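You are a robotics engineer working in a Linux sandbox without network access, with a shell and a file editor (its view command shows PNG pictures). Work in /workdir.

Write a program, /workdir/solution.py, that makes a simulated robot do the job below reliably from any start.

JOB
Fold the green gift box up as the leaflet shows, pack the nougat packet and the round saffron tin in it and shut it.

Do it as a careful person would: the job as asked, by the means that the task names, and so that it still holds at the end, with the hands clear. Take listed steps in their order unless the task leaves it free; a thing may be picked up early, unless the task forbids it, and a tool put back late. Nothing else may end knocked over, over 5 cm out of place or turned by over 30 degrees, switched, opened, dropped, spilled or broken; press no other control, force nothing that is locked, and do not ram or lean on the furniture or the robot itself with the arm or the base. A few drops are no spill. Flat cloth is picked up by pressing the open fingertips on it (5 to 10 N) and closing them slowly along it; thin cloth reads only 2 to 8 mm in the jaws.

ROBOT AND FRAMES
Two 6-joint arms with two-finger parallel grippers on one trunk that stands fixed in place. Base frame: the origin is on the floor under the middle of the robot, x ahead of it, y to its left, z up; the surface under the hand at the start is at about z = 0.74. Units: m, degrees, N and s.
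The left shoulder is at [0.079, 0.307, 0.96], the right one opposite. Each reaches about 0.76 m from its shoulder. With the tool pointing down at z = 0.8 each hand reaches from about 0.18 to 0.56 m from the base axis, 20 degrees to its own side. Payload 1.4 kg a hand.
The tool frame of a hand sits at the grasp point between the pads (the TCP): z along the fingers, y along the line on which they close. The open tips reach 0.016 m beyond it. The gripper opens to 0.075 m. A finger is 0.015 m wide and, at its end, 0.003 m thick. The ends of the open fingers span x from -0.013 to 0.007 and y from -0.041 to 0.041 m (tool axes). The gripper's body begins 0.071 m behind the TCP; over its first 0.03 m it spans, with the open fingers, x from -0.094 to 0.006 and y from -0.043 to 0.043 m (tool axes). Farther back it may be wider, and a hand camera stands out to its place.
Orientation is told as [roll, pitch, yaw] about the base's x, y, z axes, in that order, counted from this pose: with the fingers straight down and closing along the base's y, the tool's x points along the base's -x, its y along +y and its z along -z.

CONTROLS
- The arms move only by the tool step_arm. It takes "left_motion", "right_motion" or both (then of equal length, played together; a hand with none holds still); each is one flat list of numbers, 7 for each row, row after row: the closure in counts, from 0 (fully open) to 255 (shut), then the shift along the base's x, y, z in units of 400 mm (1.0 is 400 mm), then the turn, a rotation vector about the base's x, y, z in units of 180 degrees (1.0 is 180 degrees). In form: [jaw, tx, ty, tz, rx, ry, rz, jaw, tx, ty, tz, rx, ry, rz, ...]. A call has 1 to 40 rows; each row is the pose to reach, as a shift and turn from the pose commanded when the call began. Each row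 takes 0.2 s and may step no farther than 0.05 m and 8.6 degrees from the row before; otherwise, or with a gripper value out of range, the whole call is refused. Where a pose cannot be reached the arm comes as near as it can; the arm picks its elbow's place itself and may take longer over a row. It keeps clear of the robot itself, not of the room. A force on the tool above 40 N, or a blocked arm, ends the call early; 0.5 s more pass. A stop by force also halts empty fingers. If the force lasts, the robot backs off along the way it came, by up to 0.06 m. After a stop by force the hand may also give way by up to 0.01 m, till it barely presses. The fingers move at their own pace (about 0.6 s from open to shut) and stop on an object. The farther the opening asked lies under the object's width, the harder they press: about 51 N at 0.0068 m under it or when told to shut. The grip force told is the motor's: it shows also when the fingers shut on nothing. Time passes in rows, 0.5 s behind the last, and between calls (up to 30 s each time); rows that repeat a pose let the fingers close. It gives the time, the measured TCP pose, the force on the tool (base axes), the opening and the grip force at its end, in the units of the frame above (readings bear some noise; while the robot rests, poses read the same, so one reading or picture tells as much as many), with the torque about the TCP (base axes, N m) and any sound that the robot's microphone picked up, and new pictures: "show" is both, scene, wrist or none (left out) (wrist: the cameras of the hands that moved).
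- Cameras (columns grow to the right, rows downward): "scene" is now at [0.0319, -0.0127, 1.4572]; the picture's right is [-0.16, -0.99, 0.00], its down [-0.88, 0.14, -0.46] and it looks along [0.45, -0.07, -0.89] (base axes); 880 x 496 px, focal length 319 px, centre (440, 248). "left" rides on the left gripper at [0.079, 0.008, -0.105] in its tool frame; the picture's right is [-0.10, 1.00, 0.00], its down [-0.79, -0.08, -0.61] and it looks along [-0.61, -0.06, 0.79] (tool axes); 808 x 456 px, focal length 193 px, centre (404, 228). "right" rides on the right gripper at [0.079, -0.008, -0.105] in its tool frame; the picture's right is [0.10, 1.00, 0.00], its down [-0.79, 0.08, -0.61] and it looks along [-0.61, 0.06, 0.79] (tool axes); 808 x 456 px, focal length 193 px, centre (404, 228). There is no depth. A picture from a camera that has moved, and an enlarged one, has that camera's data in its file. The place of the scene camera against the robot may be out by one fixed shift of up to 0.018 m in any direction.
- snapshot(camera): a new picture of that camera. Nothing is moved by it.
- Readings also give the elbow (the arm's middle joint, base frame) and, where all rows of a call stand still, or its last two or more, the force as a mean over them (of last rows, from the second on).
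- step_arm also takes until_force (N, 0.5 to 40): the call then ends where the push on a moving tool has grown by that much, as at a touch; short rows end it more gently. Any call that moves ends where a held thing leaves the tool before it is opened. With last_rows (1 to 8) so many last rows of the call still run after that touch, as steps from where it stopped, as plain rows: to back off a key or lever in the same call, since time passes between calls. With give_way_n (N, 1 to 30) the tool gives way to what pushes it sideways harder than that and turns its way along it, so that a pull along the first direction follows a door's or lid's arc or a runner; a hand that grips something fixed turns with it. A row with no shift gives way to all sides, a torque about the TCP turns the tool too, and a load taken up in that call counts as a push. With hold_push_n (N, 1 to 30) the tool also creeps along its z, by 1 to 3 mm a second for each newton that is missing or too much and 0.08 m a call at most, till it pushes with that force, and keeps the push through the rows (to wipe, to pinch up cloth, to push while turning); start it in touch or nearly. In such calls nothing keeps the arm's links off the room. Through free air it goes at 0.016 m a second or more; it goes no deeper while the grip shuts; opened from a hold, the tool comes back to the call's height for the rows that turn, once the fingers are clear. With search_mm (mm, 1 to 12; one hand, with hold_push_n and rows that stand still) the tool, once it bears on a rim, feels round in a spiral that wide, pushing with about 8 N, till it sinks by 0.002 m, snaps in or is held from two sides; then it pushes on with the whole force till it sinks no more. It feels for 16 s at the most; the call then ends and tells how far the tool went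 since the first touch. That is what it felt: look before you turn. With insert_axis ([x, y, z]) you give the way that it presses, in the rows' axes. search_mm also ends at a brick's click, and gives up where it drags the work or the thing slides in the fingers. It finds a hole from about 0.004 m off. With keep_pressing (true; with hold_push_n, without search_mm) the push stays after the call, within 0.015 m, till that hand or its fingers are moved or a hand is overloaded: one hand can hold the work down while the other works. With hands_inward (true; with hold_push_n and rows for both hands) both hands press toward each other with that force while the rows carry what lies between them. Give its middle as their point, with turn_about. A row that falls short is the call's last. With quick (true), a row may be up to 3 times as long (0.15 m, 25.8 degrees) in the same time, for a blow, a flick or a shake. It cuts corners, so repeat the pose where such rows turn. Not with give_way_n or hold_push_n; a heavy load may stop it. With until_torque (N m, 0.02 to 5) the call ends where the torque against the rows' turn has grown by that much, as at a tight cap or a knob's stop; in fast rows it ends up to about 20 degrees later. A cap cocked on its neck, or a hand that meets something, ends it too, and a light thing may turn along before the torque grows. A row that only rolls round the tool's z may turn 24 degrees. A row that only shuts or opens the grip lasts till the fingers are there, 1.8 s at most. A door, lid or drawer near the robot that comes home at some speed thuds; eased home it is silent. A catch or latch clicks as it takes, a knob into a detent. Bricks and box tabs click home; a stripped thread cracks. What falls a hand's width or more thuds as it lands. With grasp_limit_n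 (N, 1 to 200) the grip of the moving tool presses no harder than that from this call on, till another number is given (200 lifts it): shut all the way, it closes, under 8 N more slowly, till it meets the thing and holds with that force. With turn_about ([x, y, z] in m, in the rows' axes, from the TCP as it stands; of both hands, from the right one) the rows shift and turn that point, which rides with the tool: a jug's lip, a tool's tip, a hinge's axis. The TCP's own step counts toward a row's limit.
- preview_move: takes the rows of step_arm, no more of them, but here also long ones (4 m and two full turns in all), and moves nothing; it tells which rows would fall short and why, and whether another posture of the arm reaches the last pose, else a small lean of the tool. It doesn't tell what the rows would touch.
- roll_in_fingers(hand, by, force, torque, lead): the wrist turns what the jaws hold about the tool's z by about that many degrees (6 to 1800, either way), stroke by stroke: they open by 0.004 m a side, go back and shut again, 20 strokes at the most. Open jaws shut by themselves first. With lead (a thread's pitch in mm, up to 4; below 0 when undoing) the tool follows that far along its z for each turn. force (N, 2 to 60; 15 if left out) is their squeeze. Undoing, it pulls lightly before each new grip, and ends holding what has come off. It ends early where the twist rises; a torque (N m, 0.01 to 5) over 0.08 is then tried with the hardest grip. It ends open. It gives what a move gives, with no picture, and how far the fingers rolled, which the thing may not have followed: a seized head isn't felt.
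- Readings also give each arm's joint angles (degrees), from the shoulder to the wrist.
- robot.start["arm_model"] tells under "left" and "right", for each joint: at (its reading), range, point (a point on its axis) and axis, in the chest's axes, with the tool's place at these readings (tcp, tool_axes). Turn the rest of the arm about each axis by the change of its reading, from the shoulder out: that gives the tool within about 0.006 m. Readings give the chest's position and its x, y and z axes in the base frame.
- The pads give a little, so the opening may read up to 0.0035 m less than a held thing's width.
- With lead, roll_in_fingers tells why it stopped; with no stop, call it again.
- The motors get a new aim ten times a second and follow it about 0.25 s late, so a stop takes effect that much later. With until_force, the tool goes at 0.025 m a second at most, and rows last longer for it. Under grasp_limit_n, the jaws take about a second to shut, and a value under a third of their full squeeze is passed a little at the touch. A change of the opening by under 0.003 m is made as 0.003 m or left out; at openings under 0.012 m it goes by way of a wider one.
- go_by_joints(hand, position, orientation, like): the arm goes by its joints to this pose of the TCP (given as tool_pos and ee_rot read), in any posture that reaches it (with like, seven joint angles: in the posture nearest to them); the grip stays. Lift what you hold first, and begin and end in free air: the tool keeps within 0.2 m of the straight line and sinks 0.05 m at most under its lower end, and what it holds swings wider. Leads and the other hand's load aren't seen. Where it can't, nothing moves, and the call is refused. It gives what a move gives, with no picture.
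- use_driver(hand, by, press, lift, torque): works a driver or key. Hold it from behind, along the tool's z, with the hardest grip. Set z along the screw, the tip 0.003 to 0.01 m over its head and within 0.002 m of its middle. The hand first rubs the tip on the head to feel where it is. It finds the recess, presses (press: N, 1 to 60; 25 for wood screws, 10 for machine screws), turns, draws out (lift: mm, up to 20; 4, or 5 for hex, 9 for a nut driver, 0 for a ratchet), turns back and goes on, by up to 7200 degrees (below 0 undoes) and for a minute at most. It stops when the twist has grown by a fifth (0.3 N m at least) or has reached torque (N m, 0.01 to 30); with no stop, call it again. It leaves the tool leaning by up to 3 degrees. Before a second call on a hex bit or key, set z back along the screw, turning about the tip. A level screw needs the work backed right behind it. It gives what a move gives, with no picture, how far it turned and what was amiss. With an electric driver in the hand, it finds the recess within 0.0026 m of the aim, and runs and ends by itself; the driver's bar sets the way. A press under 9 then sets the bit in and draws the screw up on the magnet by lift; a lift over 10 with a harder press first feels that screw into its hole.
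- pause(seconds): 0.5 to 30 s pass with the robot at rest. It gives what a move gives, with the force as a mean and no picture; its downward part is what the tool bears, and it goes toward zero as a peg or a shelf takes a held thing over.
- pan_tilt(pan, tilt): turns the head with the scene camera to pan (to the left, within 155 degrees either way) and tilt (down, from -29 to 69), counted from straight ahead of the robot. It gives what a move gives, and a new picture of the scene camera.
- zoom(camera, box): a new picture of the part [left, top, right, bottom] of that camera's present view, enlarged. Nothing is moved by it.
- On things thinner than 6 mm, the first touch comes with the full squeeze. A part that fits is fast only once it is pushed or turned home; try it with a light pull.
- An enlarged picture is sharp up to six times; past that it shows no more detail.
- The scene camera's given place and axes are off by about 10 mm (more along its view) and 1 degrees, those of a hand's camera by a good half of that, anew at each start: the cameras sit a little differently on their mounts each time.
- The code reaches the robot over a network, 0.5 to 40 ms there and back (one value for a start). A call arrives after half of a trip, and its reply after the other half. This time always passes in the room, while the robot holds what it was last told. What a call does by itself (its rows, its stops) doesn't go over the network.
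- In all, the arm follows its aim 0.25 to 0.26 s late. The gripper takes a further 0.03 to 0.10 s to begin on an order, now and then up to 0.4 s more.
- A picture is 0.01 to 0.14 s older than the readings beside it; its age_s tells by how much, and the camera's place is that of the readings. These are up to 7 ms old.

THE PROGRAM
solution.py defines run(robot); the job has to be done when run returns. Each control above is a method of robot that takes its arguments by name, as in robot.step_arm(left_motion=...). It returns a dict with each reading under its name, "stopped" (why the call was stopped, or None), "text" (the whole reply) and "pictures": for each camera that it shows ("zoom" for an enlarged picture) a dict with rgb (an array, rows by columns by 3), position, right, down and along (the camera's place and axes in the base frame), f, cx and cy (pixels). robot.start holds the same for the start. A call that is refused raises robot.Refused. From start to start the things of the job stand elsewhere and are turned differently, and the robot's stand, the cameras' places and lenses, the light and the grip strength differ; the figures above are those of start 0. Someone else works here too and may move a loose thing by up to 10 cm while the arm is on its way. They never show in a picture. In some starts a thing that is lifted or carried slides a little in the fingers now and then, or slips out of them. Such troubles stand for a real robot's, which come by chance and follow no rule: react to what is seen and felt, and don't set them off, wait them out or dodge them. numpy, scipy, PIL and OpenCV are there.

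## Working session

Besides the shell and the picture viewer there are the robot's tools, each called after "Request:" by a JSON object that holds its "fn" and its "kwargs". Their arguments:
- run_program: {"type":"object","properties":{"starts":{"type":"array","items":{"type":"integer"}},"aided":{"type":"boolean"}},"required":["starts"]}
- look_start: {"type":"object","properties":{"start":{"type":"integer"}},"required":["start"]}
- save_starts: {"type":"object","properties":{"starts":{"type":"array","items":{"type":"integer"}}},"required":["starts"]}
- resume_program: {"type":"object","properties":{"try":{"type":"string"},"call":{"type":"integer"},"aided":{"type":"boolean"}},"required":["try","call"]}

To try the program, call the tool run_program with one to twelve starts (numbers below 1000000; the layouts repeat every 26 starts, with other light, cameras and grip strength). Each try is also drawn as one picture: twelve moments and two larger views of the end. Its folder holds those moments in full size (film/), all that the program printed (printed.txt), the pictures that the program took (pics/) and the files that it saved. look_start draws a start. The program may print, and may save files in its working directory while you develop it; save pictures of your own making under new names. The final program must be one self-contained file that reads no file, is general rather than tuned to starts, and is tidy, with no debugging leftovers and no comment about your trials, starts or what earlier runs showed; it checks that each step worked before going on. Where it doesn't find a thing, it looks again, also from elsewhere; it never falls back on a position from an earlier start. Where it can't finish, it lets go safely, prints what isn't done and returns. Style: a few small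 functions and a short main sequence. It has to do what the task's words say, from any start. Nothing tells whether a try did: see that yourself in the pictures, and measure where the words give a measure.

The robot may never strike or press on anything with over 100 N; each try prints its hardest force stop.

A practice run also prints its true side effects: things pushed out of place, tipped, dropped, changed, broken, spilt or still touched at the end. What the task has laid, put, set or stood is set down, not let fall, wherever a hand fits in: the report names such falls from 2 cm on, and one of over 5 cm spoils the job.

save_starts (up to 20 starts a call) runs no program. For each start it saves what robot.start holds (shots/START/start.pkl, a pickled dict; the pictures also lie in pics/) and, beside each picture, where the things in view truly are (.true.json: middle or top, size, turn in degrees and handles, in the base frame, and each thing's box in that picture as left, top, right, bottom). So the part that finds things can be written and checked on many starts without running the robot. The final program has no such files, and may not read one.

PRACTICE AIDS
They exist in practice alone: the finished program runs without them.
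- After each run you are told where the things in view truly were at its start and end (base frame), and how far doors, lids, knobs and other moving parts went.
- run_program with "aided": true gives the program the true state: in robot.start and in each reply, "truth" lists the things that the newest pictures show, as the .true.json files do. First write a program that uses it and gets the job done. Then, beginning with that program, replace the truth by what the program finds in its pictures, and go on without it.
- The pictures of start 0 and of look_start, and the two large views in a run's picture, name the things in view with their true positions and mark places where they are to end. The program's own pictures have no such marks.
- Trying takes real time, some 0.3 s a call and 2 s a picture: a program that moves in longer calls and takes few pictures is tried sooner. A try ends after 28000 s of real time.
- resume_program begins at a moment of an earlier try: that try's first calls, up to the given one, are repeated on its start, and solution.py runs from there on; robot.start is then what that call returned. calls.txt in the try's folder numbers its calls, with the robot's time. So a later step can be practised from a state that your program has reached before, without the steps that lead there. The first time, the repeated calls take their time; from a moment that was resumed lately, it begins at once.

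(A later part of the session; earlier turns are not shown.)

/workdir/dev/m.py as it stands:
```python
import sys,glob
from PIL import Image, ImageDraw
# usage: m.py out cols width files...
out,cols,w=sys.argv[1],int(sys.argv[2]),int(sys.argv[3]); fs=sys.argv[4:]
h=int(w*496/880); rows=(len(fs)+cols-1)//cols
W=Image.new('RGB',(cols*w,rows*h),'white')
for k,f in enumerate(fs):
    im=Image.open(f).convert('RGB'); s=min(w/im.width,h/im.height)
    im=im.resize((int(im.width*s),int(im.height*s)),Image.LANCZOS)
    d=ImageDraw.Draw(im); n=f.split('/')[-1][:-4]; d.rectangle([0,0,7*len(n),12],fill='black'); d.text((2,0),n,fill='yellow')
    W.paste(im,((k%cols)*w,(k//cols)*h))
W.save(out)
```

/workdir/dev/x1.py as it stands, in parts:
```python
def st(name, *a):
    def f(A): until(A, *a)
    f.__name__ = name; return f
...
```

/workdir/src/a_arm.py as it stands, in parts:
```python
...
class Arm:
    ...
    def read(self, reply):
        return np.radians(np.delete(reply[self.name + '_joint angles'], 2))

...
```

Request:
{"fn": "run_program", "kwargs": {"starts": [0,8,23,5,10], "aided": true}}

```text
start 0: the program ran to its end; ended at 967 s after 404 calls; force stops 0; side effects: none; picture: runs/122_start0/film.png
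truly, at the start (base frame, m): green gift box middle [0.345, 0.05, 0.741], turned -90.0 degrees; nougat packet middle [0.385, -0.315, 0.756], turned -75.0 degrees; green gift box inside top [0.349, 0.05, 0.743], turned -90.0 degrees; round saffron tin middle [0.296, -0.338, 0.756], turned -75.0 degrees; sweets board middle [0.339, -0.327, 0.744], turned -75.0 degrees; green gift box left inner wall middle [0.345, 0.238, 0.741], turned to 0.0 degrees (shut 90.0, open 0.0); green gift box left wall top middle [0.345, 0.206, 0.741], turned to 0.0 degrees (shut 90.0, open 0.0); green gift box right inner wall middle [0.345, -0.138, 0.741], turned to 0.0 degrees (shut 90.0, open 0.0); green gift box left outer wall middle [0.345, 0.173, 0.741], turned to -0.0 degrees (shut 90.0, open 0.0); green gift box right wall top middle [0.345, -0.106, 0.741], turned to 0.0 degrees (shut 90.0, open 0.0); green gift box left front ear middle [0.26, 0.165, 0.741], turned to -0.0 degrees (shut 90.0, open 0.0); green gift box right outer wall middle [0.345, -0.073, 0.741], turned to -0.0 degrees (shut 90.0, open 0.0); green gift box left back ear middle [0.43, 0.165, 0.741], turned to 0.0 degrees (shut 90.0, open 0.0); green gift box right back ear middle [0.43, -0.065, 0.741], turned to 0.0 degrees (shut 90.0, open 0.0); green gift box right front ear middle [0.26, -0.065, 0.741], turned to -0.0 degrees (shut 90.0, open 0.0); green gift box right lid wing middle [0.516, -0.054, 0.741], turned to 0.0 degrees (shut 90.0, open 0.0)
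truly, at the end (base frame, m): green gift box middle [0.26, 0.25, 0.741], turned -85.0 degrees; nougat packet middle [0.264, 0.263, 0.751], turned 13.0 degrees; green gift box inside top [0.264, 0.25, 0.743], turned -85.0 degrees; round saffron tin middle [0.296, -0.338, 0.756], turned -75.0 degrees; green gift box left lid wing middle [0.323, 0.36, 0.853], turned to 0.4 degrees (shut 90.0, open 0.0); green gift box tuck flap middle [0.359, 0.259, 0.929], turned to -1.3 degrees (shut 90.0, open 0.0); green gift box lid middle [0.333, 0.256, 0.853], turned to -19.7 degrees (shut 90.0, open 0.0); green gift box left wall top middle [0.252, 0.339, 0.801], turned to 81.2 degrees (shut 90.0, open 0.0); green gift box left outer wall middle [0.251, 0.343, 0.771], turned to 89.6 degrees (shut 90.0, open 0.0); green gift box left inner wall middle [0.252, 0.336, 0.773], turned to 98.0 degrees (shut 90.0, open 0.0); green gift box left front ear middle [0.22, 0.336, 0.77], turned to 89.5 degrees (shut 90.0, open 0.0); green gift box back wall middle [0.316, 0.255, 0.771], turned to 91.2 degrees (shut 90.0, open 0.0); sweets board middle [0.34, -0.327, 0.744], turned -75.0 degrees; green gift box right lid wing middle [0.343, 0.153, 0.853], turned to -3.1 degrees (shut 90.0, open 0.0); green gift box front wall middle [0.204, 0.244, 0.771], turned to 90.2 degrees (shut 90.0, open 0.0); green gift box right wall top middle [0.268, 0.16, 0.801], turned to 79.6 degrees (shut 90.0, open 0.0)
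truly, parts that move: green gift box left inner wall turns from 90 (shut) to 0 (open) degrees: 0 at the start, 0 to 99.9 on the way, 98 at the end; green gift box left wall top turns from 90 (shut) to 0 (open) degrees: 0 at the start, -0.2 to 99.5 on the way, 81.2 at the end; green gift box right inner wall turns from 90 (shut) to 0 (open) degrees: 0 at the start, 0 to 110.7 on the way, 99.6 at the end; green gift box left outer wall turns from 90 (shut) to 0 (open) degrees: -0 at the start, -2.6 to 90.4 on the way, 89.6 at the end; green gift box right wall top turns from 90 (shut) to 0 (open) degrees: 0 at the start, -0.1 to 92.1 on the way, 79.6 at the end; green gift box left front ear turns from 90 (shut) to 0 (open) degrees: -0 at the start, -68.3 to 155.9 on the way, 89.5 at the end; green gift box right outer wall turns from 90 (shut) to 0 (open) degrees: -0 at the start, -1.7 to 90.6 on the way, 89.6 at the end; green gift box left back ear turns from 90 (shut) to 0 (open) degrees: 0 at the start, -77.5 to 158 on the way, 89.5 at the end
the right hand cannot reach [378. 360.  89.]
the right hand cannot reach [377. 359.  89.]
a move ended early: stopped in row 18 (left hand): the arm was blocked (arm near the robot's body); the commanded pose is now the measured one
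FAILED nougat: it failed 4 times ['f:1355']

start 8: the program ran to its end; ended at 1020 s after 460 calls; force stops 0; side effects: none; picture: runs/122_start8/film.png
truly, at the start (base frame, m): green gift box middle [0.445, 0.2, 0.741], turned -90.0 degrees; nougat packet middle [0.455, -0.159, 0.756], turned -31.0 degrees; green gift box inside top [0.449, 0.2, 0.743], turned -90.0 degrees; round saffron tin middle [0.407, -0.238, 0.756], turned -31.0 degrees; green gift box front wall middle [0.359, 0.2, 0.741], turned to 0.0 degrees (shut 90.0, open 0.0); green gift box left front ear middle [0.36, 0.315, 0.741], turned to -0.0 degrees (shut 90.0, open 0.0); green gift box left outer wall middle [0.445, 0.323, 0.741], turned to -0.0 degrees (shut 90.0, open 0.0); green gift box left wall top middle [0.445, 0.356, 0.741], turned to 0.0 degrees (shut 90.0, open 0.0); green gift box right front ear middle [0.36, 0.085, 0.741], turned to -0.0 degrees (shut 90.0, open 0.0); green gift box back wall middle [0.531, 0.2, 0.741], turned to -0.0 degrees (shut 90.0, open 0.0); green gift box left inner wall middle [0.445, 0.388, 0.741], turned to 0.0 degrees (shut 90.0, open 0.0); green gift box left back ear middle [0.53, 0.315, 0.741], turned to 0.0 degrees (shut 90.0, open 0.0); green gift box right outer wall middle [0.445, 0.077, 0.741], turned to -0.0 degrees (shut 90.0, open 0.0); green gift box right wall top middle [0.445, 0.044, 0.741], turned to 0.0 degrees (shut 90.0, open 0.0); green gift box right back ear middle [0.53, 0.085, 0.741], turned to 0.0 degrees (shut 90.0, open 0.0); green gift box right inner wall middle [0.445, 0.012, 0.741], turned to 0.0 degrees (shut 90.0, open 0.0)
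truly, at the end (base frame, m): green gift box middle [0.389, 0.108, 0.741], turned -96.0 degrees; sweets board middle [0.431, -0.2, 0.744], turned -31.0 degrees; green gift box right wall top middle [0.379, 0.018, 0.801], turned to 79.2 degrees (shut 90.0, open 0.0); green gift box left wall top middle [0.398, 0.198, 0.801], turned to 79.9 degrees (shut 90.0, open 0.0); green gift box right outer wall middle [0.379, 0.015, 0.771], turned to 89.6 degrees (shut 90.0, open 0.0); green gift box right inner wall middle [0.379, 0.022, 0.773], turned to 100.0 degrees (shut 90.0, open 0.0); green gift box right front ear middle [0.347, 0.022, 0.77], turned to 89.5 degrees (shut 90.0, open 0.0); green gift box right lid wing middle [0.381, 0.031, 0.777], turned to 103.2 degrees (shut 90.0, open 0.0); green gift box left front ear middle [0.367, 0.201, 0.77], turned to 89.5 degrees (shut 90.0, open 0.0); green gift box left outer wall middle [0.399, 0.201, 0.771], turned to 89.6 degrees (shut 90.0, open 0.0); green gift box left inner wall middle [0.398, 0.194, 0.773], turned to 99.3 degrees (shut 90.0, open 0.0); green gift box left lid wing middle [0.398, 0.187, 0.777], turned to 96.4 degrees (shut 90.0, open 0.0); green gift box lid middle [0.389, 0.108, 0.798], turned to 91.5 degrees (shut 90.0, open 0.0); green gift box tuck flap middle [0.335, 0.114, 0.77], turned to 88.0 degrees (shut 90.0, open 0.0); green gift box front wall middle [0.332, 0.114, 0.771], turned to 89.3 degrees (shut 90.0, open 0.0); green gift box back wall middle [0.444, 0.102, 0.771], turned to 90.9 degrees (shut 90.0, open 0.0)
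truly, parts that move: green gift box front wall turns from 90 (shut) to 0 (open) degrees: 0 at the start, 0 to 155.7 on the way, 89.3 at the end; green gift box left front ear turns from 90 (shut) to 0 (open) degrees: -0 at the start, -60.4 to 154.7 on the way, 89.5 at the end; green gift box left outer wall turns from 90 (shut) to 0 (open) degrees: -0 at the start, -1.3 to 90.6 on the way, 89.6 at the end; green gift box left wall top turns from 90 (shut) to 0 (open) degrees: 0 at the start, -0.1 to 99.6 on the way, 79.9 at the end; green gift box right front ear turns from 90 (shut) to 0 (open) degrees: -0 at the start, -60.4 to 152.3 on the way, 89.5 at the end; green gift box back wall turns from 90 (shut) to 0 (open) degrees: -0 at the start, -0 to 162.4 on the way, 90.9 at the end; green gift box left inner wall turns from 90 (shut) to 0 (open) degrees: 0 at the start, 0 to 100.9 on the way, 99.3 at the end; green gift box left back ear turns from 90 (shut) to 0 (open) degrees: 0 at the start, -78.5 to 154.6 on the way, 89.5 at the end
done

start 23: the program ran to its end; ended at 1192 s after 540 calls; force stops 1, the hardest at 45 N; side effects: none; picture: runs/122_start23/film.png
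truly, at the start (base frame, m): green gift box middle [0.395, 0.25, 0.741], turned -90.0 degrees; nougat packet middle [0.423, -0.114, 0.756], turned -77.0 degrees; green gift box inside top [0.399, 0.25, 0.743], turned -90.0 degrees; round saffron tin middle [0.332, -0.134, 0.756], turned -77.0 degrees; green gift box front wall middle [0.309, 0.25, 0.741], turned to 0.0 degrees (shut 90.0, open 0.0); green gift box right front ear middle [0.31, 0.135, 0.741], turned to -0.0 degrees (shut 90.0, open 0.0); green gift box left front ear middle [0.31, 0.365, 0.741], turned to -0.0 degrees (shut 90.0, open 0.0); green gift box right outer wall middle [0.395, 0.127, 0.741], turned to -0.0 degrees (shut 90.0, open 0.0); green gift box left outer wall middle [0.395, 0.373, 0.741], turned to -0.0 degrees (shut 90.0, open 0.0); green gift box right wall top middle [0.395, 0.094, 0.741], turned to 0.0 degrees (shut 90.0, open 0.0); green gift box back wall middle [0.481, 0.25, 0.741], turned to -0.0 degrees (shut 90.0, open 0.0); green gift box left wall top middle [0.395, 0.406, 0.741], turned to 0.0 degrees (shut 90.0, open 0.0); green gift box right back ear middle [0.48, 0.135, 0.741], turned to 0.0 degrees (shut 90.0, open 0.0); green gift box right inner wall middle [0.395, 0.062, 0.741], turned to 0.0 degrees (shut 90.0, open 0.0); green gift box left back ear middle [0.48, 0.365, 0.741], turned to 0.0 degrees (shut 90.0, open 0.0); green gift box left inner wall middle [0.395, 0.438, 0.741], turned to 0.0 degrees (shut 90.0, open 0.0)
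truly, at the end (base frame, m): green gift box middle [0.383, 0.105, 0.741], turned -91.0 degrees; sweets board middle [0.377, -0.122, 0.744], turned -77.0 degrees; green gift box right wall top middle [0.382, 0.014, 0.801], turned to 81.2 degrees (shut 90.0, open 0.0); green gift box left wall top middle [0.384, 0.195, 0.801], turned to 81.6 degrees (shut 90.0, open 0.0); green gift box right outer wall middle [0.382, 0.011, 0.771], turned to 89.6 degrees (shut 90.0, open 0.0); green gift box right front ear middle [0.351, 0.015, 0.77], turned to 89.5 degrees (shut 90.0, open 0.0); green gift box right inner wall middle [0.382, 0.018, 0.773], turned to 98.1 degrees (shut 90.0, open 0.0); green gift box left outer wall middle [0.385, 0.198, 0.771], turned to 89.6 degrees (shut 90.0, open 0.0); green gift box left front ear middle [0.353, 0.195, 0.77], turned to 89.5 degrees (shut 90.0, open 0.0); green gift box right lid wing middle [0.383, 0.028, 0.777], turned to 103.3 degrees (shut 90.0, open 0.0); green gift box left inner wall middle [0.384, 0.191, 0.772], turned to 97.6 degrees (shut 90.0, open 0.0); green gift box left lid wing middle [0.385, 0.184, 0.777], turned to 96.6 degrees (shut 90.0, open 0.0); green gift box lid middle [0.384, 0.105, 0.798], turned to 91.5 degrees (shut 90.0, open 0.0); green gift box front wall middle [0.327, 0.105, 0.771], turned to 89.3 degrees (shut 90.0, open 0.0); green gift box tuck flap middle [0.33, 0.105, 0.77], turned to 88.0 degrees (shut 90.0, open 0.0); green gift box back wall middle [0.439, 0.104, 0.771], turned to 90.9 degrees (shut 90.0, open 0.0)
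truly, parts that move: green gift box front wall turns from 90 (shut) to 0 (open) degrees: 0 at the start, 0 to 158.3 on the way, 89.3 at the end; green gift box right front ear turns from 90 (shut) to 0 (open) degrees: -0 at the start, -69.4 to 155.8 on the way, 89.5 at the end; green gift box left front ear turns from 90 (shut) to 0 (open) degrees: -0 at the start, -69.4 to 157 on the way, 89.5 at the end; green gift box right outer wall turns from 90 (shut) to 0 (open) degrees: -0 at the start, -0 to 90.6 on the way, 89.6 at the end; green gift box left outer wall turns from 90 (shut) to 0 (open) degrees: -0 at the start, -0.8 to 90.6 on the way, 89.6 at the end; green gift box right wall top turns from 90 (shut) to 0 (open) degrees: 0 at the start, -0.1 to 95.6 on the way, 81.2 at the end; green gift box back wall turns from 90 (shut) to 0 (open) degrees: -0 at the start, -0 to 162.5 on the way, 90.9 at the end; green gift box left wall top turns from 90 (shut) to 0 (open) degrees: 0 at the start, -0.1 to 99.5 on the way, 81.6 at the end
the right hand cannot reach [-6. 86. 14.]
a move ended early: would meet the other arm
the left hand has no hold of the card
done

start 5: the program ran to its end; ended at 1154 s after 535 calls; force stops 0; side effects: none; picture: runs/122_start5/film.png
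truly, at the start (base frame, m): green gift box middle [0.395, 0.25, 0.741], turned -90.0 degrees; nougat packet middle [0.516, -0.189, 0.756], turned -166.0 degrees; green gift box inside top [0.399, 0.25, 0.743], turned -90.0 degrees; round saffron tin middle [0.492, -0.099, 0.756], turned -166.0 degrees; green gift box front wall middle [0.309, 0.25, 0.741], turned to 0.0 degrees (shut 90.0, open 0.0); green gift box right outer wall middle [0.395, 0.127, 0.741], turned to -0.0 degrees (shut 90.0, open 0.0); green gift box back wall middle [0.481, 0.25, 0.741], turned to -0.0 degrees (shut 90.0, open 0.0); green gift box right front ear middle [0.31, 0.135, 0.741], turned to -0.0 degrees (shut 90.0, open 0.0); green gift box right wall top middle [0.395, 0.094, 0.741], turned to 0.0 degrees (shut 90.0, open 0.0); green gift box right back ear middle [0.48, 0.135, 0.741], turned to 0.0 degrees (shut 90.0, open 0.0); green gift box left outer wall middle [0.395, 0.373, 0.741], turned to -0.0 degrees (shut 90.0, open 0.0); green gift box left front ear middle [0.31, 0.365, 0.741], turned to -0.0 degrees (shut 90.0, open 0.0); green gift box right inner wall middle [0.395, 0.062, 0.741], turned to 0.0 degrees (shut 90.0, open 0.0); green gift box left back ear middle [0.48, 0.365, 0.741], turned to 0.0 degrees (shut 90.0, open 0.0); green gift box left wall top middle [0.395, 0.406, 0.741], turned to 0.0 degrees (shut 90.0, open 0.0); green gift box lid middle [0.566, 0.25, 0.741], turned to -0.0 degrees (shut 90.0, open 0.0)
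truly, at the end (base frame, m): green gift box middle [0.385, 0.101, 0.741], turned -96.0 degrees; green gift box right wall top middle [0.375, 0.011, 0.801], turned to 79.6 degrees (shut 90.0, open 0.0); green gift box right outer wall middle [0.375, 0.008, 0.771], turned to 89.6 degrees (shut 90.0, open 0.0); green gift box right inner wall middle [0.376, 0.015, 0.773], turned to 99.6 degrees (shut 90.0, open 0.0); green gift box right front ear middle [0.344, 0.015, 0.77], turned to 89.5 degrees (shut 90.0, open 0.0); green gift box right lid wing middle [0.377, 0.024, 0.777], turned to 103.1 degrees (shut 90.0, open 0.0); sweets board middle [0.504, -0.142, 0.744], turned -166.0 degrees; green gift box left wall top middle [0.394, 0.191, 0.801], turned to 81.5 degrees (shut 90.0, open 0.0); green gift box left front ear middle [0.362, 0.194, 0.77], turned to 89.5 degrees (shut 90.0, open 0.0); green gift box left outer wall middle [0.394, 0.194, 0.771], turned to 89.6 degrees (shut 90.0, open 0.0); green gift box left inner wall middle [0.394, 0.187, 0.773], turned to 97.7 degrees (shut 90.0, open 0.0); green gift box left lid wing middle [0.394, 0.18, 0.777], turned to 96.4 degrees (shut 90.0, open 0.0); green gift box lid middle [0.385, 0.101, 0.798], turned to 91.5 degrees (shut 90.0, open 0.0); green gift box front wall middle [0.328, 0.107, 0.771], turned to 89.3 degrees (shut 90.0, open 0.0); green gift box tuck flap middle [0.331, 0.107, 0.77], turned to 88.0 degrees (shut 90.0, open 0.0); green gift box back wall middle [0.44, 0.095, 0.771], turned to 90.9 degrees (shut 90.0, open 0.0)
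truly, parts that move: green gift box front wall turns from 90 (shut) to 0 (open) degrees: 0 at the start, 0 to 159.7 on the way, 89.3 at the end; green gift box right outer wall turns from 90 (shut) to 0 (open) degrees: -0 at the start, -0 to 90.4 on the way, 89.6 at the end; green gift box back wall turns from 90 (shut) to 0 (open) degrees: -0 at the start, -0 to 162.3 on the way, 90.9 at the end; green gift box right front ear turns from 90 (shut) to 0 (open) degrees: -0 at the start, -73.9 to 152.8 on the way, 89.5 at the end; green gift box right wall top turns from 90 (shut) to 0 (open) degrees: 0 at the start, -0.1 to 91.1 on the way, 79.6 at the end; green gift box right back ear turns from 90 (shut) to 0 (open) degrees: 0 at the start, -78.2 to 156.6 on the way, 89.5 at the end; green gift box left outer wall turns from 90 (shut) to 0 (open) degrees: -0 at the start, -1.9 to 90.5 on the way, 89.6 at the end; green gift box left front ear turns from 90 (shut) to 0 (open) degrees: -0 at the start, -73.9 to 154.2 on the way, 89.5 at the end
the left hand has no hold of the card
done

start 10: the program ran to its end; ended at 1037 s after 468 calls; force stops 0; side effects: none; picture: runs/122_start10/film.png
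truly, at the start (base frame, m): green gift box middle [0.445, 0.25, 0.741], turned -90.0 degrees; nougat packet middle [0.529, -0.126, 0.756], turned 44.0 degrees; green gift box inside top [0.449, 0.25, 0.743], turned -90.0 degrees; round saffron tin middle [0.593, -0.193, 0.756], turned 44.0 degrees; green gift box front wall middle [0.359, 0.25, 0.741], turned to 0.0 degrees (shut 90.0, open 0.0); green gift box right front ear middle [0.36, 0.135, 0.741], turned to -0.0 degrees (shut 90.0, open 0.0); green gift box right outer wall middle [0.445, 0.127, 0.741], turned to -0.0 degrees (shut 90.0, open 0.0); green gift box right wall top middle [0.445, 0.094, 0.741], turned to 0.0 degrees (shut 90.0, open 0.0); green gift box right inner wall middle [0.445, 0.062, 0.741], turned to 0.0 degrees (shut 90.0, open 0.0); green gift box left front ear middle [0.36, 0.365, 0.741], turned to -0.0 degrees (shut 90.0, open 0.0); green gift box right back ear middle [0.53, 0.135, 0.741], turned to 0.0 degrees (shut 90.0, open 0.0); green gift box back wall middle [0.531, 0.25, 0.741], turned to -0.0 degrees (shut 90.0, open 0.0); green gift box left outer wall middle [0.445, 0.373, 0.741], turned to -0.0 degrees (shut 90.0, open 0.0); green gift box left wall top middle [0.445, 0.406, 0.741], turned to 0.0 degrees (shut 90.0, open 0.0); green gift box left back ear middle [0.53, 0.365, 0.741], turned to 0.0 degrees (shut 90.0, open 0.0); green gift box left inner wall middle [0.445, 0.438, 0.741], turned to 0.0 degrees (shut 90.0, open 0.0)
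truly, at the end (base frame, m): green gift box middle [0.391, 0.117, 0.741], turned -89.0 degrees; green gift box right wall top middle [0.392, 0.027, 0.801], turned to 78.8 degrees (shut 90.0, open 0.0); green gift box left wall top middle [0.39, 0.207, 0.801], turned to 81.3 degrees (shut 90.0, open 0.0); green gift box right outer wall middle [0.392, 0.024, 0.771], turned to 89.6 degrees (shut 90.0, open 0.0); green gift box right front ear middle [0.36, 0.027, 0.77], turned to 89.5 degrees (shut 90.0, open 0.0); green gift box right inner wall middle [0.392, 0.031, 0.773], turned to 100.4 degrees (shut 90.0, open 0.0); green gift box left outer wall middle [0.39, 0.211, 0.771], turned to 89.6 degrees (shut 90.0, open 0.0); green gift box left front ear middle [0.358, 0.207, 0.77], turned to 89.5 degrees (shut 90.0, open 0.0); green gift box left inner wall middle [0.39, 0.204, 0.773], turned to 97.9 degrees (shut 90.0, open 0.0); green gift box left lid wing middle [0.39, 0.197, 0.777], turned to 96.6 degrees (shut 90.0, open 0.0); sweets board middle [0.562, -0.161, 0.744], turned 44.0 degrees; green gift box lid middle [0.391, 0.117, 0.798], turned to 91.5 degrees (shut 90.0, open 0.0); green gift box front wall middle [0.334, 0.117, 0.771], turned to 89.3 degrees (shut 90.0, open 0.0); green gift box tuck flap middle [0.337, 0.117, 0.77], turned to 88.0 degrees (shut 90.0, open 0.0); green gift box back wall middle [0.447, 0.118, 0.771], turned to 90.9 degrees (shut 90.0, open 0.0)
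truly, parts that move: green gift box front wall turns from 90 (shut) to 0 (open) degrees: 0 at the start, 0 to 159.6 on the way, 89.3 at the end; green gift box right front ear turns from 90 (shut) to 0 (open) degrees: -0 at the start, -73.6 to 144.7 on the way, 89.5 at the end; green gift box right outer wall turns from 90 (shut) to 0 (open) degrees: -0 at the start, -1.7 to 90.5 on the way, 89.6 at the end; green gift box right wall top turns from 90 (shut) to 0 (open) degrees: 0 at the start, -0.1 to 79.6 on the way, 78.8 at the end; green gift box right inner wall turns from 90 (shut) to 0 (open) degrees: 0 at the start, 0 to 110.6 on the way, 100.4 at the end; green gift box left front ear turns from 90 (shut) to 0 (open) degrees: -0 at the start, -73.6 to 156.7 on the way, 89.5 at the end; green gift box right back ear turns from 90 (shut) to 0 (open) degrees: 0 at the start, -78.2 to 160.3 on the way, 89.5 at the end; green gift box back wall turns from 90 (shut) to 0 (open) degrees: -0 at the start, -0 to 162.4 on the way, 90.9 at the end
done
```

```bash
cd /workdir; for s in 0 8 23 5 10; do echo "--- $s"; grep -E "^(berth|TROUBLE|RETRY|  !|  force|  tipped)" runs/122_start$s/log.txt | grep -v "click" | cut -c1-200; done; sed -n '/== left/,$p' runs/122_start0/log.txt | cut -c1-170 | head -40
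```

```text
--- 0
berth (410,130)
  tipped 334 12
RETRY pack_in nougat packet
TROUBLE the right hand cannot reach [378. 360.  89.] ['pack_in:1184', 'pick:1161', 'move:250', 'plan:196']
RETRY pack_in nougat packet
TROUBLE the right hand cannot reach [377. 359.  89.] ['pack_in:1184', 'pick:1161', 'move:250', 'plan:196']
RETRY pack_in nougat packet
  !397 ["left hand out of reach, approached as far as the arm can: row 18 (row 18: the arm would meet the robot's body; short by 0.007 m and 0.0 degrees)", "stopped in
TROUBLE a move ended early: stopped in row 18 (left hand): the arm was blocked (arm near the robot's body); the comman ['pack_in:1182', 'shift:778', 'move:254']
RETRY pack_in nougat packet
--- 8
berth (410,157)
  tipped 326 12
--- 23
berth (410,196)
  tipped 320 12
  !248 ["right hand out of reach, approached as far as the arm can: row 1 (row 1: the arm can't take that pose from this posture; short by 0.0 m and 3.0 degrees)"]
  !282 ['right hand out of reach, approached as far as the arm can: row 1 (row 1: joint 4 at its end (1 is at the shoulder); short by 0.013 m and 1.0 degrees)']
RETRY make_side -1
  !301 ['left hand out of reach, approached as far as the arm can: row 2 (row 2: the arm would meet the other arm; short by 0.005 m and 1.0 degrees)']
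  force 312 left (-8,-3,38)
  force 313 left (-3,-3,35)
TROUBLE the left hand has no hold of the card ['make_side:1068', 'shift:779', 'pinch:722']
  !314 ['stopped in row 2 (left hand): the force on the tool passed its limit at 45 N (the readings are from after the stop); the commanded pose is now the measured on
RETRY make_side 1
RETRY make_side 1
--- 5
berth (410,166)
  tipped 326 12
RETRY make_side 1
TROUBLE the left hand has no hold of the card ['shut_lid:1305', 'fold_wings:1263', 'flatten_wing:1238']
RETRY shut_lid
  !514 ['stopped in row 3 (left hand): the held thing left the tool; the commanded pose is now the measured one']
--- 10
berth (410,130)
  tipped 328 12
  !273 ['stopped in row 8 (right hand): the held thing left the tool; the commanded pose is now the measured one']
  !448 ['stopped in row 7 (left hand): the held thing left the tool; the commanded pose is now the measured one']
  !453 ['stopped in row 15 (left hand): the held thing left the tool; the commanded pose is now the measured one']
== left 332 1301s
S334 nou 1.34 (382,-329,762) -76 true-seen (3,14,3) -75.0 0
S335 nou 1.16 (375,-328,757) -76 true-seen (10,13,8) -75.0 0
T338 pick  box(0,8,0)1 | 
T340 pack_in  box(0,8,0)1 | 
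T342 pack_in  box(0,8,0)1 | r(-8,4,-7) w51 F3
T344 pack_in  box(0,8,0)1 | r(-5,1,-8) w51 F2
T346 pack_in  box(0,8,0)1 | r(-6,3,-9) w51 F6
T348 pack_in  box(0,8,0)1 | r(-6,5,-9) w51 F2
T350 pack_in  box(2,8,0)0 | r(-8,2,-6) w51 F6
T352 pack_in  box(2,8,0)0 | r(-7,2,0) w51 F10
T355 pack_in  box(2,8,0)0 | r(-5,5,-8) w60 F6
L360 withdraw n279 moved(2,0)-0 box(-1,8,0)1 | 
S362 nou 1.30 (386,128,762) 4 true-seen (0,9,-2) 4.0 0
RETRY pack_in nougat packet
S364 nou 1.30 (386,128,762) 4 true-seen (0,9,-2) 4.0 0
S365 nou 0.50 (489,129,765) 10 true-seen (-208,149,-5) 12.0 0
S367 nou 0.69 (743,147,762) -90 true-seen (-464,130,-2) 11.0 0
S369 nou 0.74 (734,56,762) -40 true-seen (-455,221,-2) 11.0 0
S371 nou 0.73 (699,-97,762) 24 true-seen (-420,374,-2) 11.0 0
S373 nou 0.83 (780,-252,762) -12 true-seen (-501,529,-2) 11.0 0
TROUBLE the right hand cannot reach [378. 360.  89.] ['pack_in:1184', 'pick:1161', 'move:250', 'plan:196']
L375 withdraw n162 moved(-117,155)0 box(-2,5,0)0 | 
RETRY pack_in nougat packet
L383 withdraw n269 moved(-1,4)1 box(0,8,0)1 | 
S385 nou 1.36 (392,114,762) 12 true-seen (0,8,-2) 12.0 0
S386 nou 0.53 (288,228,765) -78 true-seen (-24,35,-5) 13.0 0
S388 nou 0.68 (743,146,762) -90 true-seen (-479,117,-2) 13.0 0
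S390 nou 0.71 (743,67,762) -90 true-seen (-479,196,-2) 13.0 0
S392 nou 0.69 (700,-99,762) 26 true-seen (-436,362,-2) 13.0 0
S394 nou 0.83 (777,-251,762) -12 true-seen (-513,514,-2) 13.0 0
TROUBLE the right hand cannot reach [377. 359.  89.] ['pack_in:1184', 'pick:1161', 'move:250', 'plan:196']
L396 withdraw n156 moved(-127,149)3 box(-1,6,0)0 | 
RETRY pack_in nougat packet
  !397 ["left hand out of reach, approached as far as the arm can: row 18 (row 18: the arm would meet the robot's body; short by 0.007 m and 0.0 degrees)", "stopped in
TROUBLE a move ended early: stopped in row 18 (left hand): the arm was blocked (arm near the robot's body); the comman ['pack_in:1182', 'shift:778', 'move:254']
L404 withdraw n197 moved(1,0)-0 box(-2,6,0)0 | l(0,-1,-4) w45 F3
RETRY pack_in nougat packet
FAILED nougat: it failed 4 times ['f:1355']
```

```bash
cd /workdir; sed -n '/== earsr/,/== left/p' runs/122_start23/log.txt | cut -c1-165 | grep -v "square"
```

```text
== earsr 233 906s
L235 hold_down n258 moved(0,0)-0 Rfe=81 box(1,-9,0)-2 | l(-7,1,1) w50 F17
  !248 ["right hand out of reach, approached as far as the arm can: row 1 (row 1: the arm can't take that pose from this posture; short by 0.0 m and 3.0 degrees)"]
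L251 make_side n228 moved(-1,-1)-0 FW=85 Rfe=81 box(1,-9,0)-2 | l(-7,1,1) w50 F15
T255 pry up Riw=4 Row=4 Rtp=4 box(1,-9,0)-2 | l(-7,0,1) w50 F17 r(-3,-3,-4) w70 F5
T257 pry top Riw=16 Row=7 Rtp=44 box(1,-9,0)-2 | l(-7,0,1) w50 F16 r(-3,-13,-3) w70 F4
L259 pry n234 moved(0,0)0 Riw=4 Row=-0 Rtp=19 box(1,-9,0)-2 | l(-7,1,1) w50 F16 r(-2,0,-2) w0 F3
T263 roll_side  Rbe=89 Rfe=89 Row=88 box(1,-9,0)-2 | l(-7,1,1) w50 F16 r(-1,1,-3) w0 F5
T266 roll_side  Riw=14 Rtp=55 box(1,-9,0)-2 | l(-7,1,1) w50 F15 r(-1,-9,7) w72 F1
T268 roll_side  Riw=30 Rtp=92 box(1,-9,0)-2 | l(-7,1,1) w50 F15 r(-1,-5,-3) w48 F5
T270 roll_side  Riw=64 Rtp=96 box(1,-9,0)-2 | l(-7,1,1) w50 F16 r(0,-2,2) w23 F6
T273 roll_side  Rbe=93 Rfe=93 Riw=74 Rtp=88 box(1,-9,0)-2 | l(-7,1,1) w50 F15 r(0,-5,12) w22 F10
TROUBLE the right hand cannot reach [-6. 86. 14.] ['make_side:1077', 'click_side:1060', 'move:250', 'plan:205']
  !282 ['right hand out of reach, approached as far as the arm can: row 1 (row 1: joint 4 at its end (1 is at the shoulder); short by 0.013 m and 1.0 degrees)']
L284 withdraw n261 moved(0,-3)0 Rtp=78 box(1,-8,0)-2 | l(-2,0,1) w50 F2
RETRY make_side -1
L286 hold_down n200 moved(0,0)0 Rbe=90 Rfe=90 Riw=101 box(1,-8,0)-2 | l(-7,1,2) w50 F14
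T289 roll_side  box(1,-8,0)-2 | l(-7,2,1) w50 F15 r(-8,-2,-46) w0 F5
T292 roll_side  box(1,-8,0)-2 | l(-7,1,1) w50 F15 r(-11,-10,-30) w72 F8
T294 roll_side  box(1,-8,0)-2 | l(-7,1,1) w50 F15 r(-9,-8,-32) w48 F11
T296 roll_side  box(1,-8,0)-2 | l(-7,2,1) w50 F15 r(-9,-8,-20) w29 F16
  !298 ['heard: click, click']
T299 roll_side  box(1,-7,0)-2 | l(-7,2,1) w50 F14 r(-7,-5,-9) w16 F18
  !301 ['left hand out of reach, approached as far as the arm can: row 2 (row 2: the arm would meet the other arm; short by 0.005 m and 1.0 degrees)']
TROUBLE a move ended early: would meet the other arm ['make_side:1077', 'click_side:1055', 'move:254']
L311 withdraw n261 moved(-5,-1)0 FW=88 box(1,-8,0)-2 | l(-27,8,-21) w50 F3
== right 311 1213s
  force 312 left (-8,-3,38)
  force 313 left (-3,-3,35)
TROUBLE the left hand has no hold of the card ['make_side:1068', 'shift:779', 'pinch:722']
  !314 ['stopped in row 2 (left hand): the force on the tool passed its limit at 45 N (the readings are from after the stop); the commanded pose is now the measured 
L319 withdraw n250 moved(1,0)0 FW=91 box(0,-8,0)-2 | l(-2,-1,0) w28 F3
RETRY make_side 1
L327 withdraw n274 moved(0,1)0 box(-2,-8,1)-1 | 
L329 hold_down n211 moved(0,1)-0 Rtp=81 box(-3,-6,0)-2 | r(-7,2,0) w50 F16
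T333 pry up Liw=4 Low=4 Ltp=4 box(-3,-7,0)-2 | l(-3,-2,-1) w70 F5 r(-8,1,1) w50 F16
T335 pry top Liw=14 Low=8 Ltp=40 box(-3,-7,0)-2 | l(-5,-9,-6) w70 F3 r(-8,2,0) w50 F15
L337 pry n217 moved(0,0)-0 Liw=1 Low=0 Ltp=16 box(-2,-7,0)-2 | l(-4,2,-1) w0 F1 r(-8,2,0) w50 F15
T341 roll_side  Lbe=90 Lfe=90 Low=90 box(-2,-7,0)-2 | l(-1,0,-2) w0 F5 r(-7,2,0) w50 F15
T344 roll_side  Liw=13 Ltp=63 box(-2,-7,0)-2 | l(-7,-4,0) w72 F2 r(-8,2,0) w50 F15
T346 roll_side  Liw=18 Ltp=100 box(-2,-7,0)-2 | l(-5,-6,0) w48 F4 r(-8,2,0) w50 F15
T348 roll_side  Liw=59 box(-2,-7,0)-2 | l(-4,-4,3) w23 F8 r(-8,2,0) w50 F14
T351 roll_side  Liw=64 Ltp=95 box(-2,-7,0)-2 | l(-3,-8,11) w22 F18 r(-8,2,0) w50 F15
L364 withdraw n255 moved(1,6)-1 Liw=102 Ltp=78 box(-3,-7,0)-1 | 
RETRY make_side 1
L372 withdraw n250 moved(7,-3)-0 box(-2,-7,0)-1 | 
L380 withdraw n261 moved(6,0)-0 box(-3,-8,0)-1 | 
L382 hold_down n212 moved(0,1)-0 box(-3,-7,0)-1 | r(-6,4,0) w50 F16
  !384 ['heard: click, click']
T385 roll_side  BW=89 box(-3,-7,0)-1 | l(-2,0,-2) w0 F4 r(-5,4,0) w50 F15
T388 roll_side  box(-3,-7,0)-1 | l(-11,-3,-5) w72 F3 r(-5,4,0) w50 F15
T390 roll_side  box(-3,-7,0)-1 | l(-14,2,-10) w48 F2 r(-5,4,0) w50 F15
T392 roll_side  Ltp=80 box(-3,-7,0)-1 | l(-8,4,-6) w24 F3 r(-5,4,0) w50 F15
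T395 roll_side  Riw=98 box(-3,-5,1)-2 | l(-7,0,-2) w10 F4 r(-5,3,0) w50 F17
L405 withdraw n252 moved(-1,2)-1 Liw=98 box(-2,-8,0)-1 | 
== left 405 1580s
```

```bash
cd /workdir; sed -n '/== right/,/== left/p' runs/122_start5/log.txt | cut -c1-150; sed -n '/== tin/,$p' runs/122_start5/log.txt | cut -c1-150
```

```text
== right 287 1117s
L295 withdraw n301 moved(3,2)1 Riw=100 box(4,1,0)0 | 
L297 hold_down n251 moved(0,1)-0 BW=88 FW=89 box(4,1,0)1 | r(-6,0,0) w50 F15
T301 pry up Liw=4 Low=4 Ltp=4 box(4,1,0)1 | l(-3,-2,-2) w70 F5 r(-6,0,-1) w50 F15
T303 pry top Liw=13 Low=13 Ltp=33 box(4,0,0)1 | l(-4,-8,-5) w70 F2 r(-7,0,-1) w50 F14
L305 pry n249 moved(0,0)0 Liw=0 Low=1 Ltp=13 box(4,1,0)1 | l(-5,0,-1) w0 F5 r(-7,0,-1) w50 F14
T309 roll_side  Lbe=90 Lfe=90 Low=90 box(4,1,0)1 | l(-1,1,-2) w0 F5 r(-7,0,0) w50 F15
T312 roll_side  Liw=12 Ltp=64 box(4,1,0)1 | l(-6,-5,0) w72 F1 r(-7,1,-1) w50 F15
T314 roll_side  Liw=18 Ltp=100 box(4,1,0)1 | l(-5,-6,-1) w47 F3 r(-7,1,-1) w50 F14
T316 roll_side  Liw=59 box(4,1,0)1 | l(-2,-4,1) w23 F6 r(-7,1,-1) w50 F15
T319 roll_side  Liw=69 Ltp=92 box(4,1,0)1 | l(-1,-8,10) w22 F13 r(-6,1,-1) w50 F15
L332 withdraw n284 moved(-8,1)-1 Liw=102 Ltp=77 box(4,0,0)1 | 
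RETRY make_side 1
L334 hold_down n205 moved(1,1)-0 box(3,1,0)1 | r(-7,1,0) w50 F15
T337 roll_side  box(3,1,0)1 | l(-1,1,-2) w0 F5 r(-8,1,-1) w50 F15
T340 roll_side  Liw=99 Ltp=80 box(3,1,0)1 | l(-9,-4,-4) w72 F3 r(-7,1,0) w50 F14
  !341 ['heard: click, click']
T342 roll_side  box(3,1,0)1 | l(-13,0,-9) w48 F3 r(-8,1,-1) w50 F14
T344 roll_side  box(3,1,0)1 | l(-7,2,-4) w24 F2 r(-8,1,-1) w50 F14
T347 roll_side  box(3,3,0)1 | l(-7,1,-2) w10 F6 r(-8,0,-1) w50 F13
L357 withdraw n269 moved(1,1)-1 box(3,1,0)0 | 
== left 357 1402s
== tin 417 1537s
  measured 0 {'lid': -22} [-22.7]
T420 fold_wings  LID=-7 box(20,0,1)1 | l(-2,-3,-1) w3 F3
L423 fold_wings n230 moved(-1,-2)0 BW=91 LID=-2 box(3,1,2)0 tilt 1 | l(-3,-2,-3) w2 F3
T426 flatten_wing  LID=2 Rwg=27 box(3,3,1)-2 | l(-2,-2,-4) w2 F2 r(-8,-1,-5) w16 F5
T428 flatten_wing  Rwg=67 box(3,3,1)-2 | l(-3,-4,-4) w2 F2 r(-14,-4,-4) w39 F3
T430 flatten_wing  Rwg=92 box(4,2,1)-1 | l(-4,-4,-5) w2 F4 r(-10,-4,-3) w47 F5
T432 flatten_wing  Rwg=136 box(4,2,1)0 | l(-5,-4,-5) w2 F4 r(2,-1,-1) w28 F6
T435 flatten_wing  Rwg=172 box(4,7,1)-1 | l(-3,1,-5) w2 F3 r(-2,4,-1) w4 F6
L439 fold_wings n239 moved(2,8)-2 box(3,1,0)0 | l(1,0,1) w40 F3 r(-1,2,-2) w4 F7
T442 flatten_wing  Lwg=18 box(-1,3,0)2 | l(-4,0,-6) w17 F8 r(-1,1,-2) w4 F8
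T444 flatten_wing  Lwg=32 box(-5,3,1)3 | l(0,3,-5) w39 F8 r(-5,-2,-1) w4 F8
T446 flatten_wing  Lwg=18 box(-14,3,1)4 | l(6,4,-2) w49 F9 r(-13,-4,-2) w4 F8
T448 flatten_wing  LID=-1 Lwg=21 box(-18,5,0)4 | l(9,-2,3) w28 F4 r(-18,-5,-1) w4 F6
T451 flatten_wing  Lwg=16 box(-14,6,1)3 | l(5,4,2) w0 F4 r(-12,-2,-2) w4 F7
TROUBLE the left hand has no hold of the card ['shut_lid:1305', 'fold_wings:1263', 'flatten_wing:1238']
L459 withdraw n263 moved(-12,7)7 Lwg=14 Rwg=104[170] box(4,0,0)-0 | 
  measured 0 {'lid': -11} [-1.3]
RETRY shut_lid
L467 withdraw n259 moved(1,3)1 Rwg=104[170] box(4,1,0)0 | 
  measured 0 {'lid': -12} [-1.3]
T470 fold_wings  LID=-7 Lwg=3 box(10,0,1)0 | l(-4,-2,-4) w3 F1
L473 fold_wings n263 moved(-3,-2)-0 LID=-0 Rwg=104[170] box(3,0,1)-0 tilt 1 | l(-4,-1,-4) w2 F2
T476 flatten_wing  LID=3 box(12,2,1)-0 | l(2,-1,-4) w2 F2 r(-26,-8,-8) w17 F3
T478 flatten_wing  box(12,2,1)-0 | l(1,-2,-5) w2 F2 r(-24,-7,-6) w39 F2
T480 flatten_wing  box(9,0,1)-0 | l(-2,-4,-5) w2 F3 r(-6,-8,3) w47 F4
T482 flatten_wing  Rwg=154 box(3,-1,1)-0 | l(-7,-5,-5) w2 F3 r(8,-4,4) w28 F4
T485 flatten_wing  Rwg=172 box(5,4,1)-0 | l(-3,1,-5) w2 F2 r(-1,1,3) w5 F6
L489 fold_wings n235 moved(2,4)-0 Lwg=9 box(3,0,0)0 | l(0,0,-1) w40 F3 r(-1,1,2) w5 F7
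T492 flatten_wing  Lwg=35 box(2,2,0)1 | l(-6,-1,-6) w16 F6 r(0,-1,3) w5 F7
T494 flatten_wing  Lwg=70 box(0,2,0)1 | l(-7,-3,-5) w39 F6 r(-3,-3,2) w5 F8
T496 flatten_wing  Lwg=107 box(1,3,0)0 | l(-6,-5,-2) w50 F4 r(-3,-3,2) w5 F7
T498 flatten_wing  Lwg=153 box(2,5,0)-1 | l(4,-1,-2) w28 F4 r(-4,-4,3) w5 F7
T501 flatten_wing  Lwg=172 box(4,1,1)0 | l(-3,3,-3) w6 F7 r(0,0,2) w5 F7
L506 fold_wings n170 moved(7,4)-3 LID=34 Lwg=97 box(4,2,1)0 | r(0,2,2) w5 F7
T509 fold_tuck  LID=38 TK=30 box(7,3,0)1 | l(-11,2,-8) w25 F7 r(3,2,0) w5 F4
T511 fold_tuck  TK=57 box(7,3,0)1 | l(-10,4,-8) w41 F7 r(-1,0,-1) w5 F2
T513 fold_tuck  TK=85 box(7,3,0)1 | l(-7,4,-6) w48 F7 r(-2,-2,0) w5 F5
  !514 ['stopped in row 3 (left hand): the held thing left the tool; the commanded pose is now the measured one']
T516 fold_tuck  TK=119 box(7,4,1)0 | l(3,4,-9) w47 F7 r(-2,-2,1) w5 F7
T518 fold_tuck  TK=125 box(8,4,0)0 | l(1,2,-6) w38 F2 r(0,-1,0) w5 F3
T522 shut_lid  LID=76 Rwg=104 TK=112 box(7,8,0)2 | l(-3,1,-7) w38 F4 r(-4,-1,-3) w49 F4
T524 shut_lid  LID=72 TK=101 box(-10,1,0)-4 | l(6,5,-3) w66 F3 r(-4,0,-3) w49 F2
T526 shut_lid  LID=91 TK=88 box(-11,1,0)-4 | l(1,7,-5) w69 F16 r(-4,0,-3) w49 F3
L535 withdraw n186 moved(-15,0)-4 box(4,1,0)-0 | 
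  measured 0 {'lid': 93} [91.4]
== shut 535 2018s
```

```bash
cd /workdir; ls runs/122_start5/pics | grep png | awk -F_ '$1>478 && $1<560' | tr '\n' ' '
```

```text
479_right.png 481_right.png 483_right.png 486_right.png 491_zoom.png 494_left.png 496_left.png 498_left.png 500_left.png 503_left.png 511_zoom.png 519_zoom.png 523_left.png 526_zoom.png 529_right.png 531_right.png 533_right.png 535_right.png 538_right.png 542_zoom.png 545_left.png 547_left.png 549_left.png 551_left.png 554_left.png 
```

```bash
cd /workdir; python3 dev/m.py /tmp/a.png 3 520 runs/122_start5/pics/{494,496,498,545,547,549}_left.png
```

```text
(no output)
```

View /tmp/a.png

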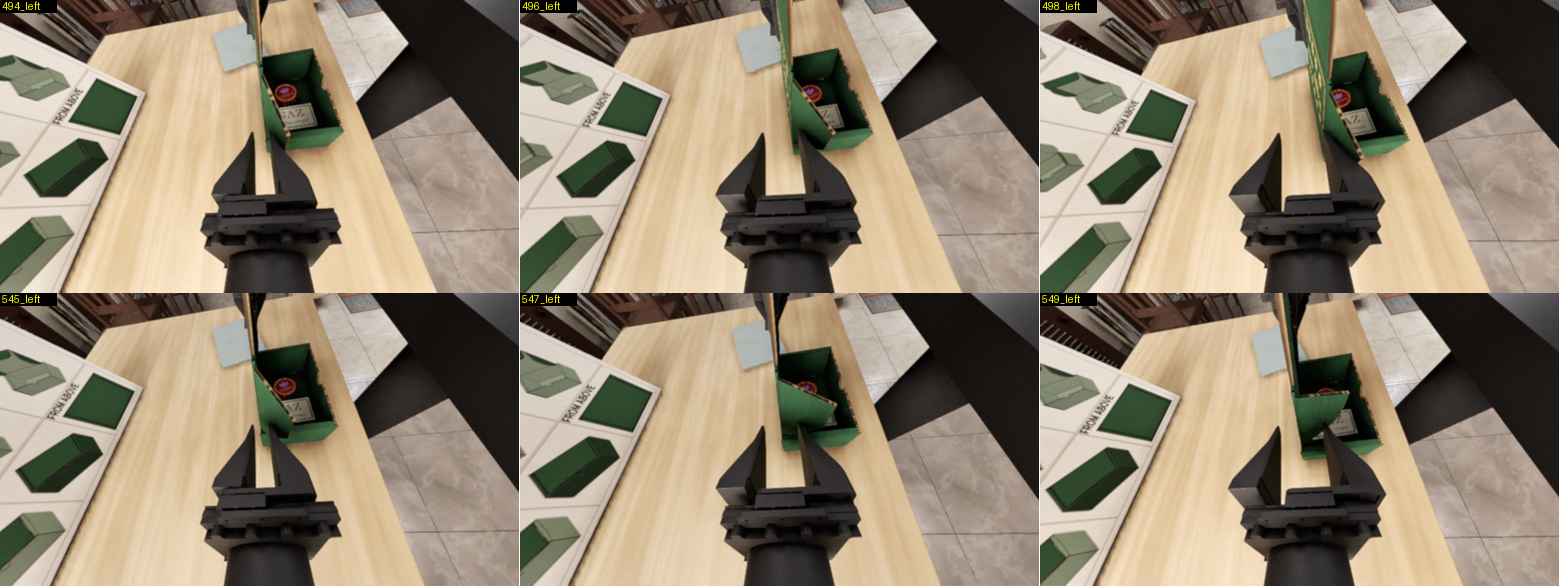

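```bash
cd /workdir; python3 - <<'E'
import re,glob
for f in sorted(glob.glob('runs/1[12]*/log.txt')):
    L=open(f).read().split('\n'); st={}
    for i,l in enumerate(L):
        for k,v in re.findall(r'([LR](?:iw|tp))=(-?\d+)',l): st[k]=v
        if 'roll_side' in l and l.startswith('T') and not ('roll_side' in L[i+1] or (L[i+1].startswith('  !') and 'roll_side' in L[i+2])):
            n=int(l.split()[0][1:]); s='R' if re.search(r'r\([^)]*\) w(?!50|52)',l) else 'L'
            m=re.match(r'  !(\d+).*click',L[i+1]) or re.match(r'  !(\d+).*click',L[i+2] if i+2<len(L) else '')
            print(f[5:-8],s,st.get(s+'iw'),st.get(s+'tp'),re.search(s.lower()+r'\([^)]*\) w\d+',l).group(0) if re.search(s.lower()+r'\([^)]*\) w\d+',l) else '', 'click +%d'%(int(m.group(1))-n) if m else 'none')
E
```

```text
111_start4 R 8 81 r(10,-13,48) w0 none
112_start4 R 102 79 r(3,3,3) w10 click +4
112_start4 R 102 79 r(-7,7,2) w48 click +4
117_start23 R 102 79 r(0,4,4) w10 click +4
117_start23 R 99 79 r(-8,7,0) w48 click +5
117_start8 R 115 47 r(4,-2,20) w19 none
121_start0 R 110 70 r(2,0,11) w10 click +4
121_start0 L 106 74 l(-3,0,2) w10 click +4
121_start15 R 111 69 r(2,2,12) w10 click +5
121_start15 L 88 79 l(-3,-5,10) w19 click +2
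121_start23 R 75 88 r(0,-6,13) w21 click +4
121_start8 R 109 71 r(0,2,3) w9 click +5
122_start0 R 101 71 r(2,-3,11) w15 click +6
122_start0 R 101 80 r(-7,0,-1) w49 none
122_start10 R 111 70 r(0,3,3) w10 click +6
122_start10 L 99 81 l(-2,0,0) w9 none
122_start23 R 74 88 r(0,-5,12) w22 none
122_start23 R 101 78 r(-7,-5,-9) w16 none
122_start23 L 64 95 l(-3,-8,11) w22 none
122_start23 L 102 80 l(-7,0,-2) w10 none
122_start5 R 110 70 r(2,2,9) w10 click +6
122_start5 L 69 92 l(-1,-8,10) w22 none
122_start5 L 99 80 l(-7,1,-2) w10 none
122_start8 R 110 70 r(2,1,9) w10 click +6
122_start8 L 67 93 l(-2,-7,10) w23 click +6
```

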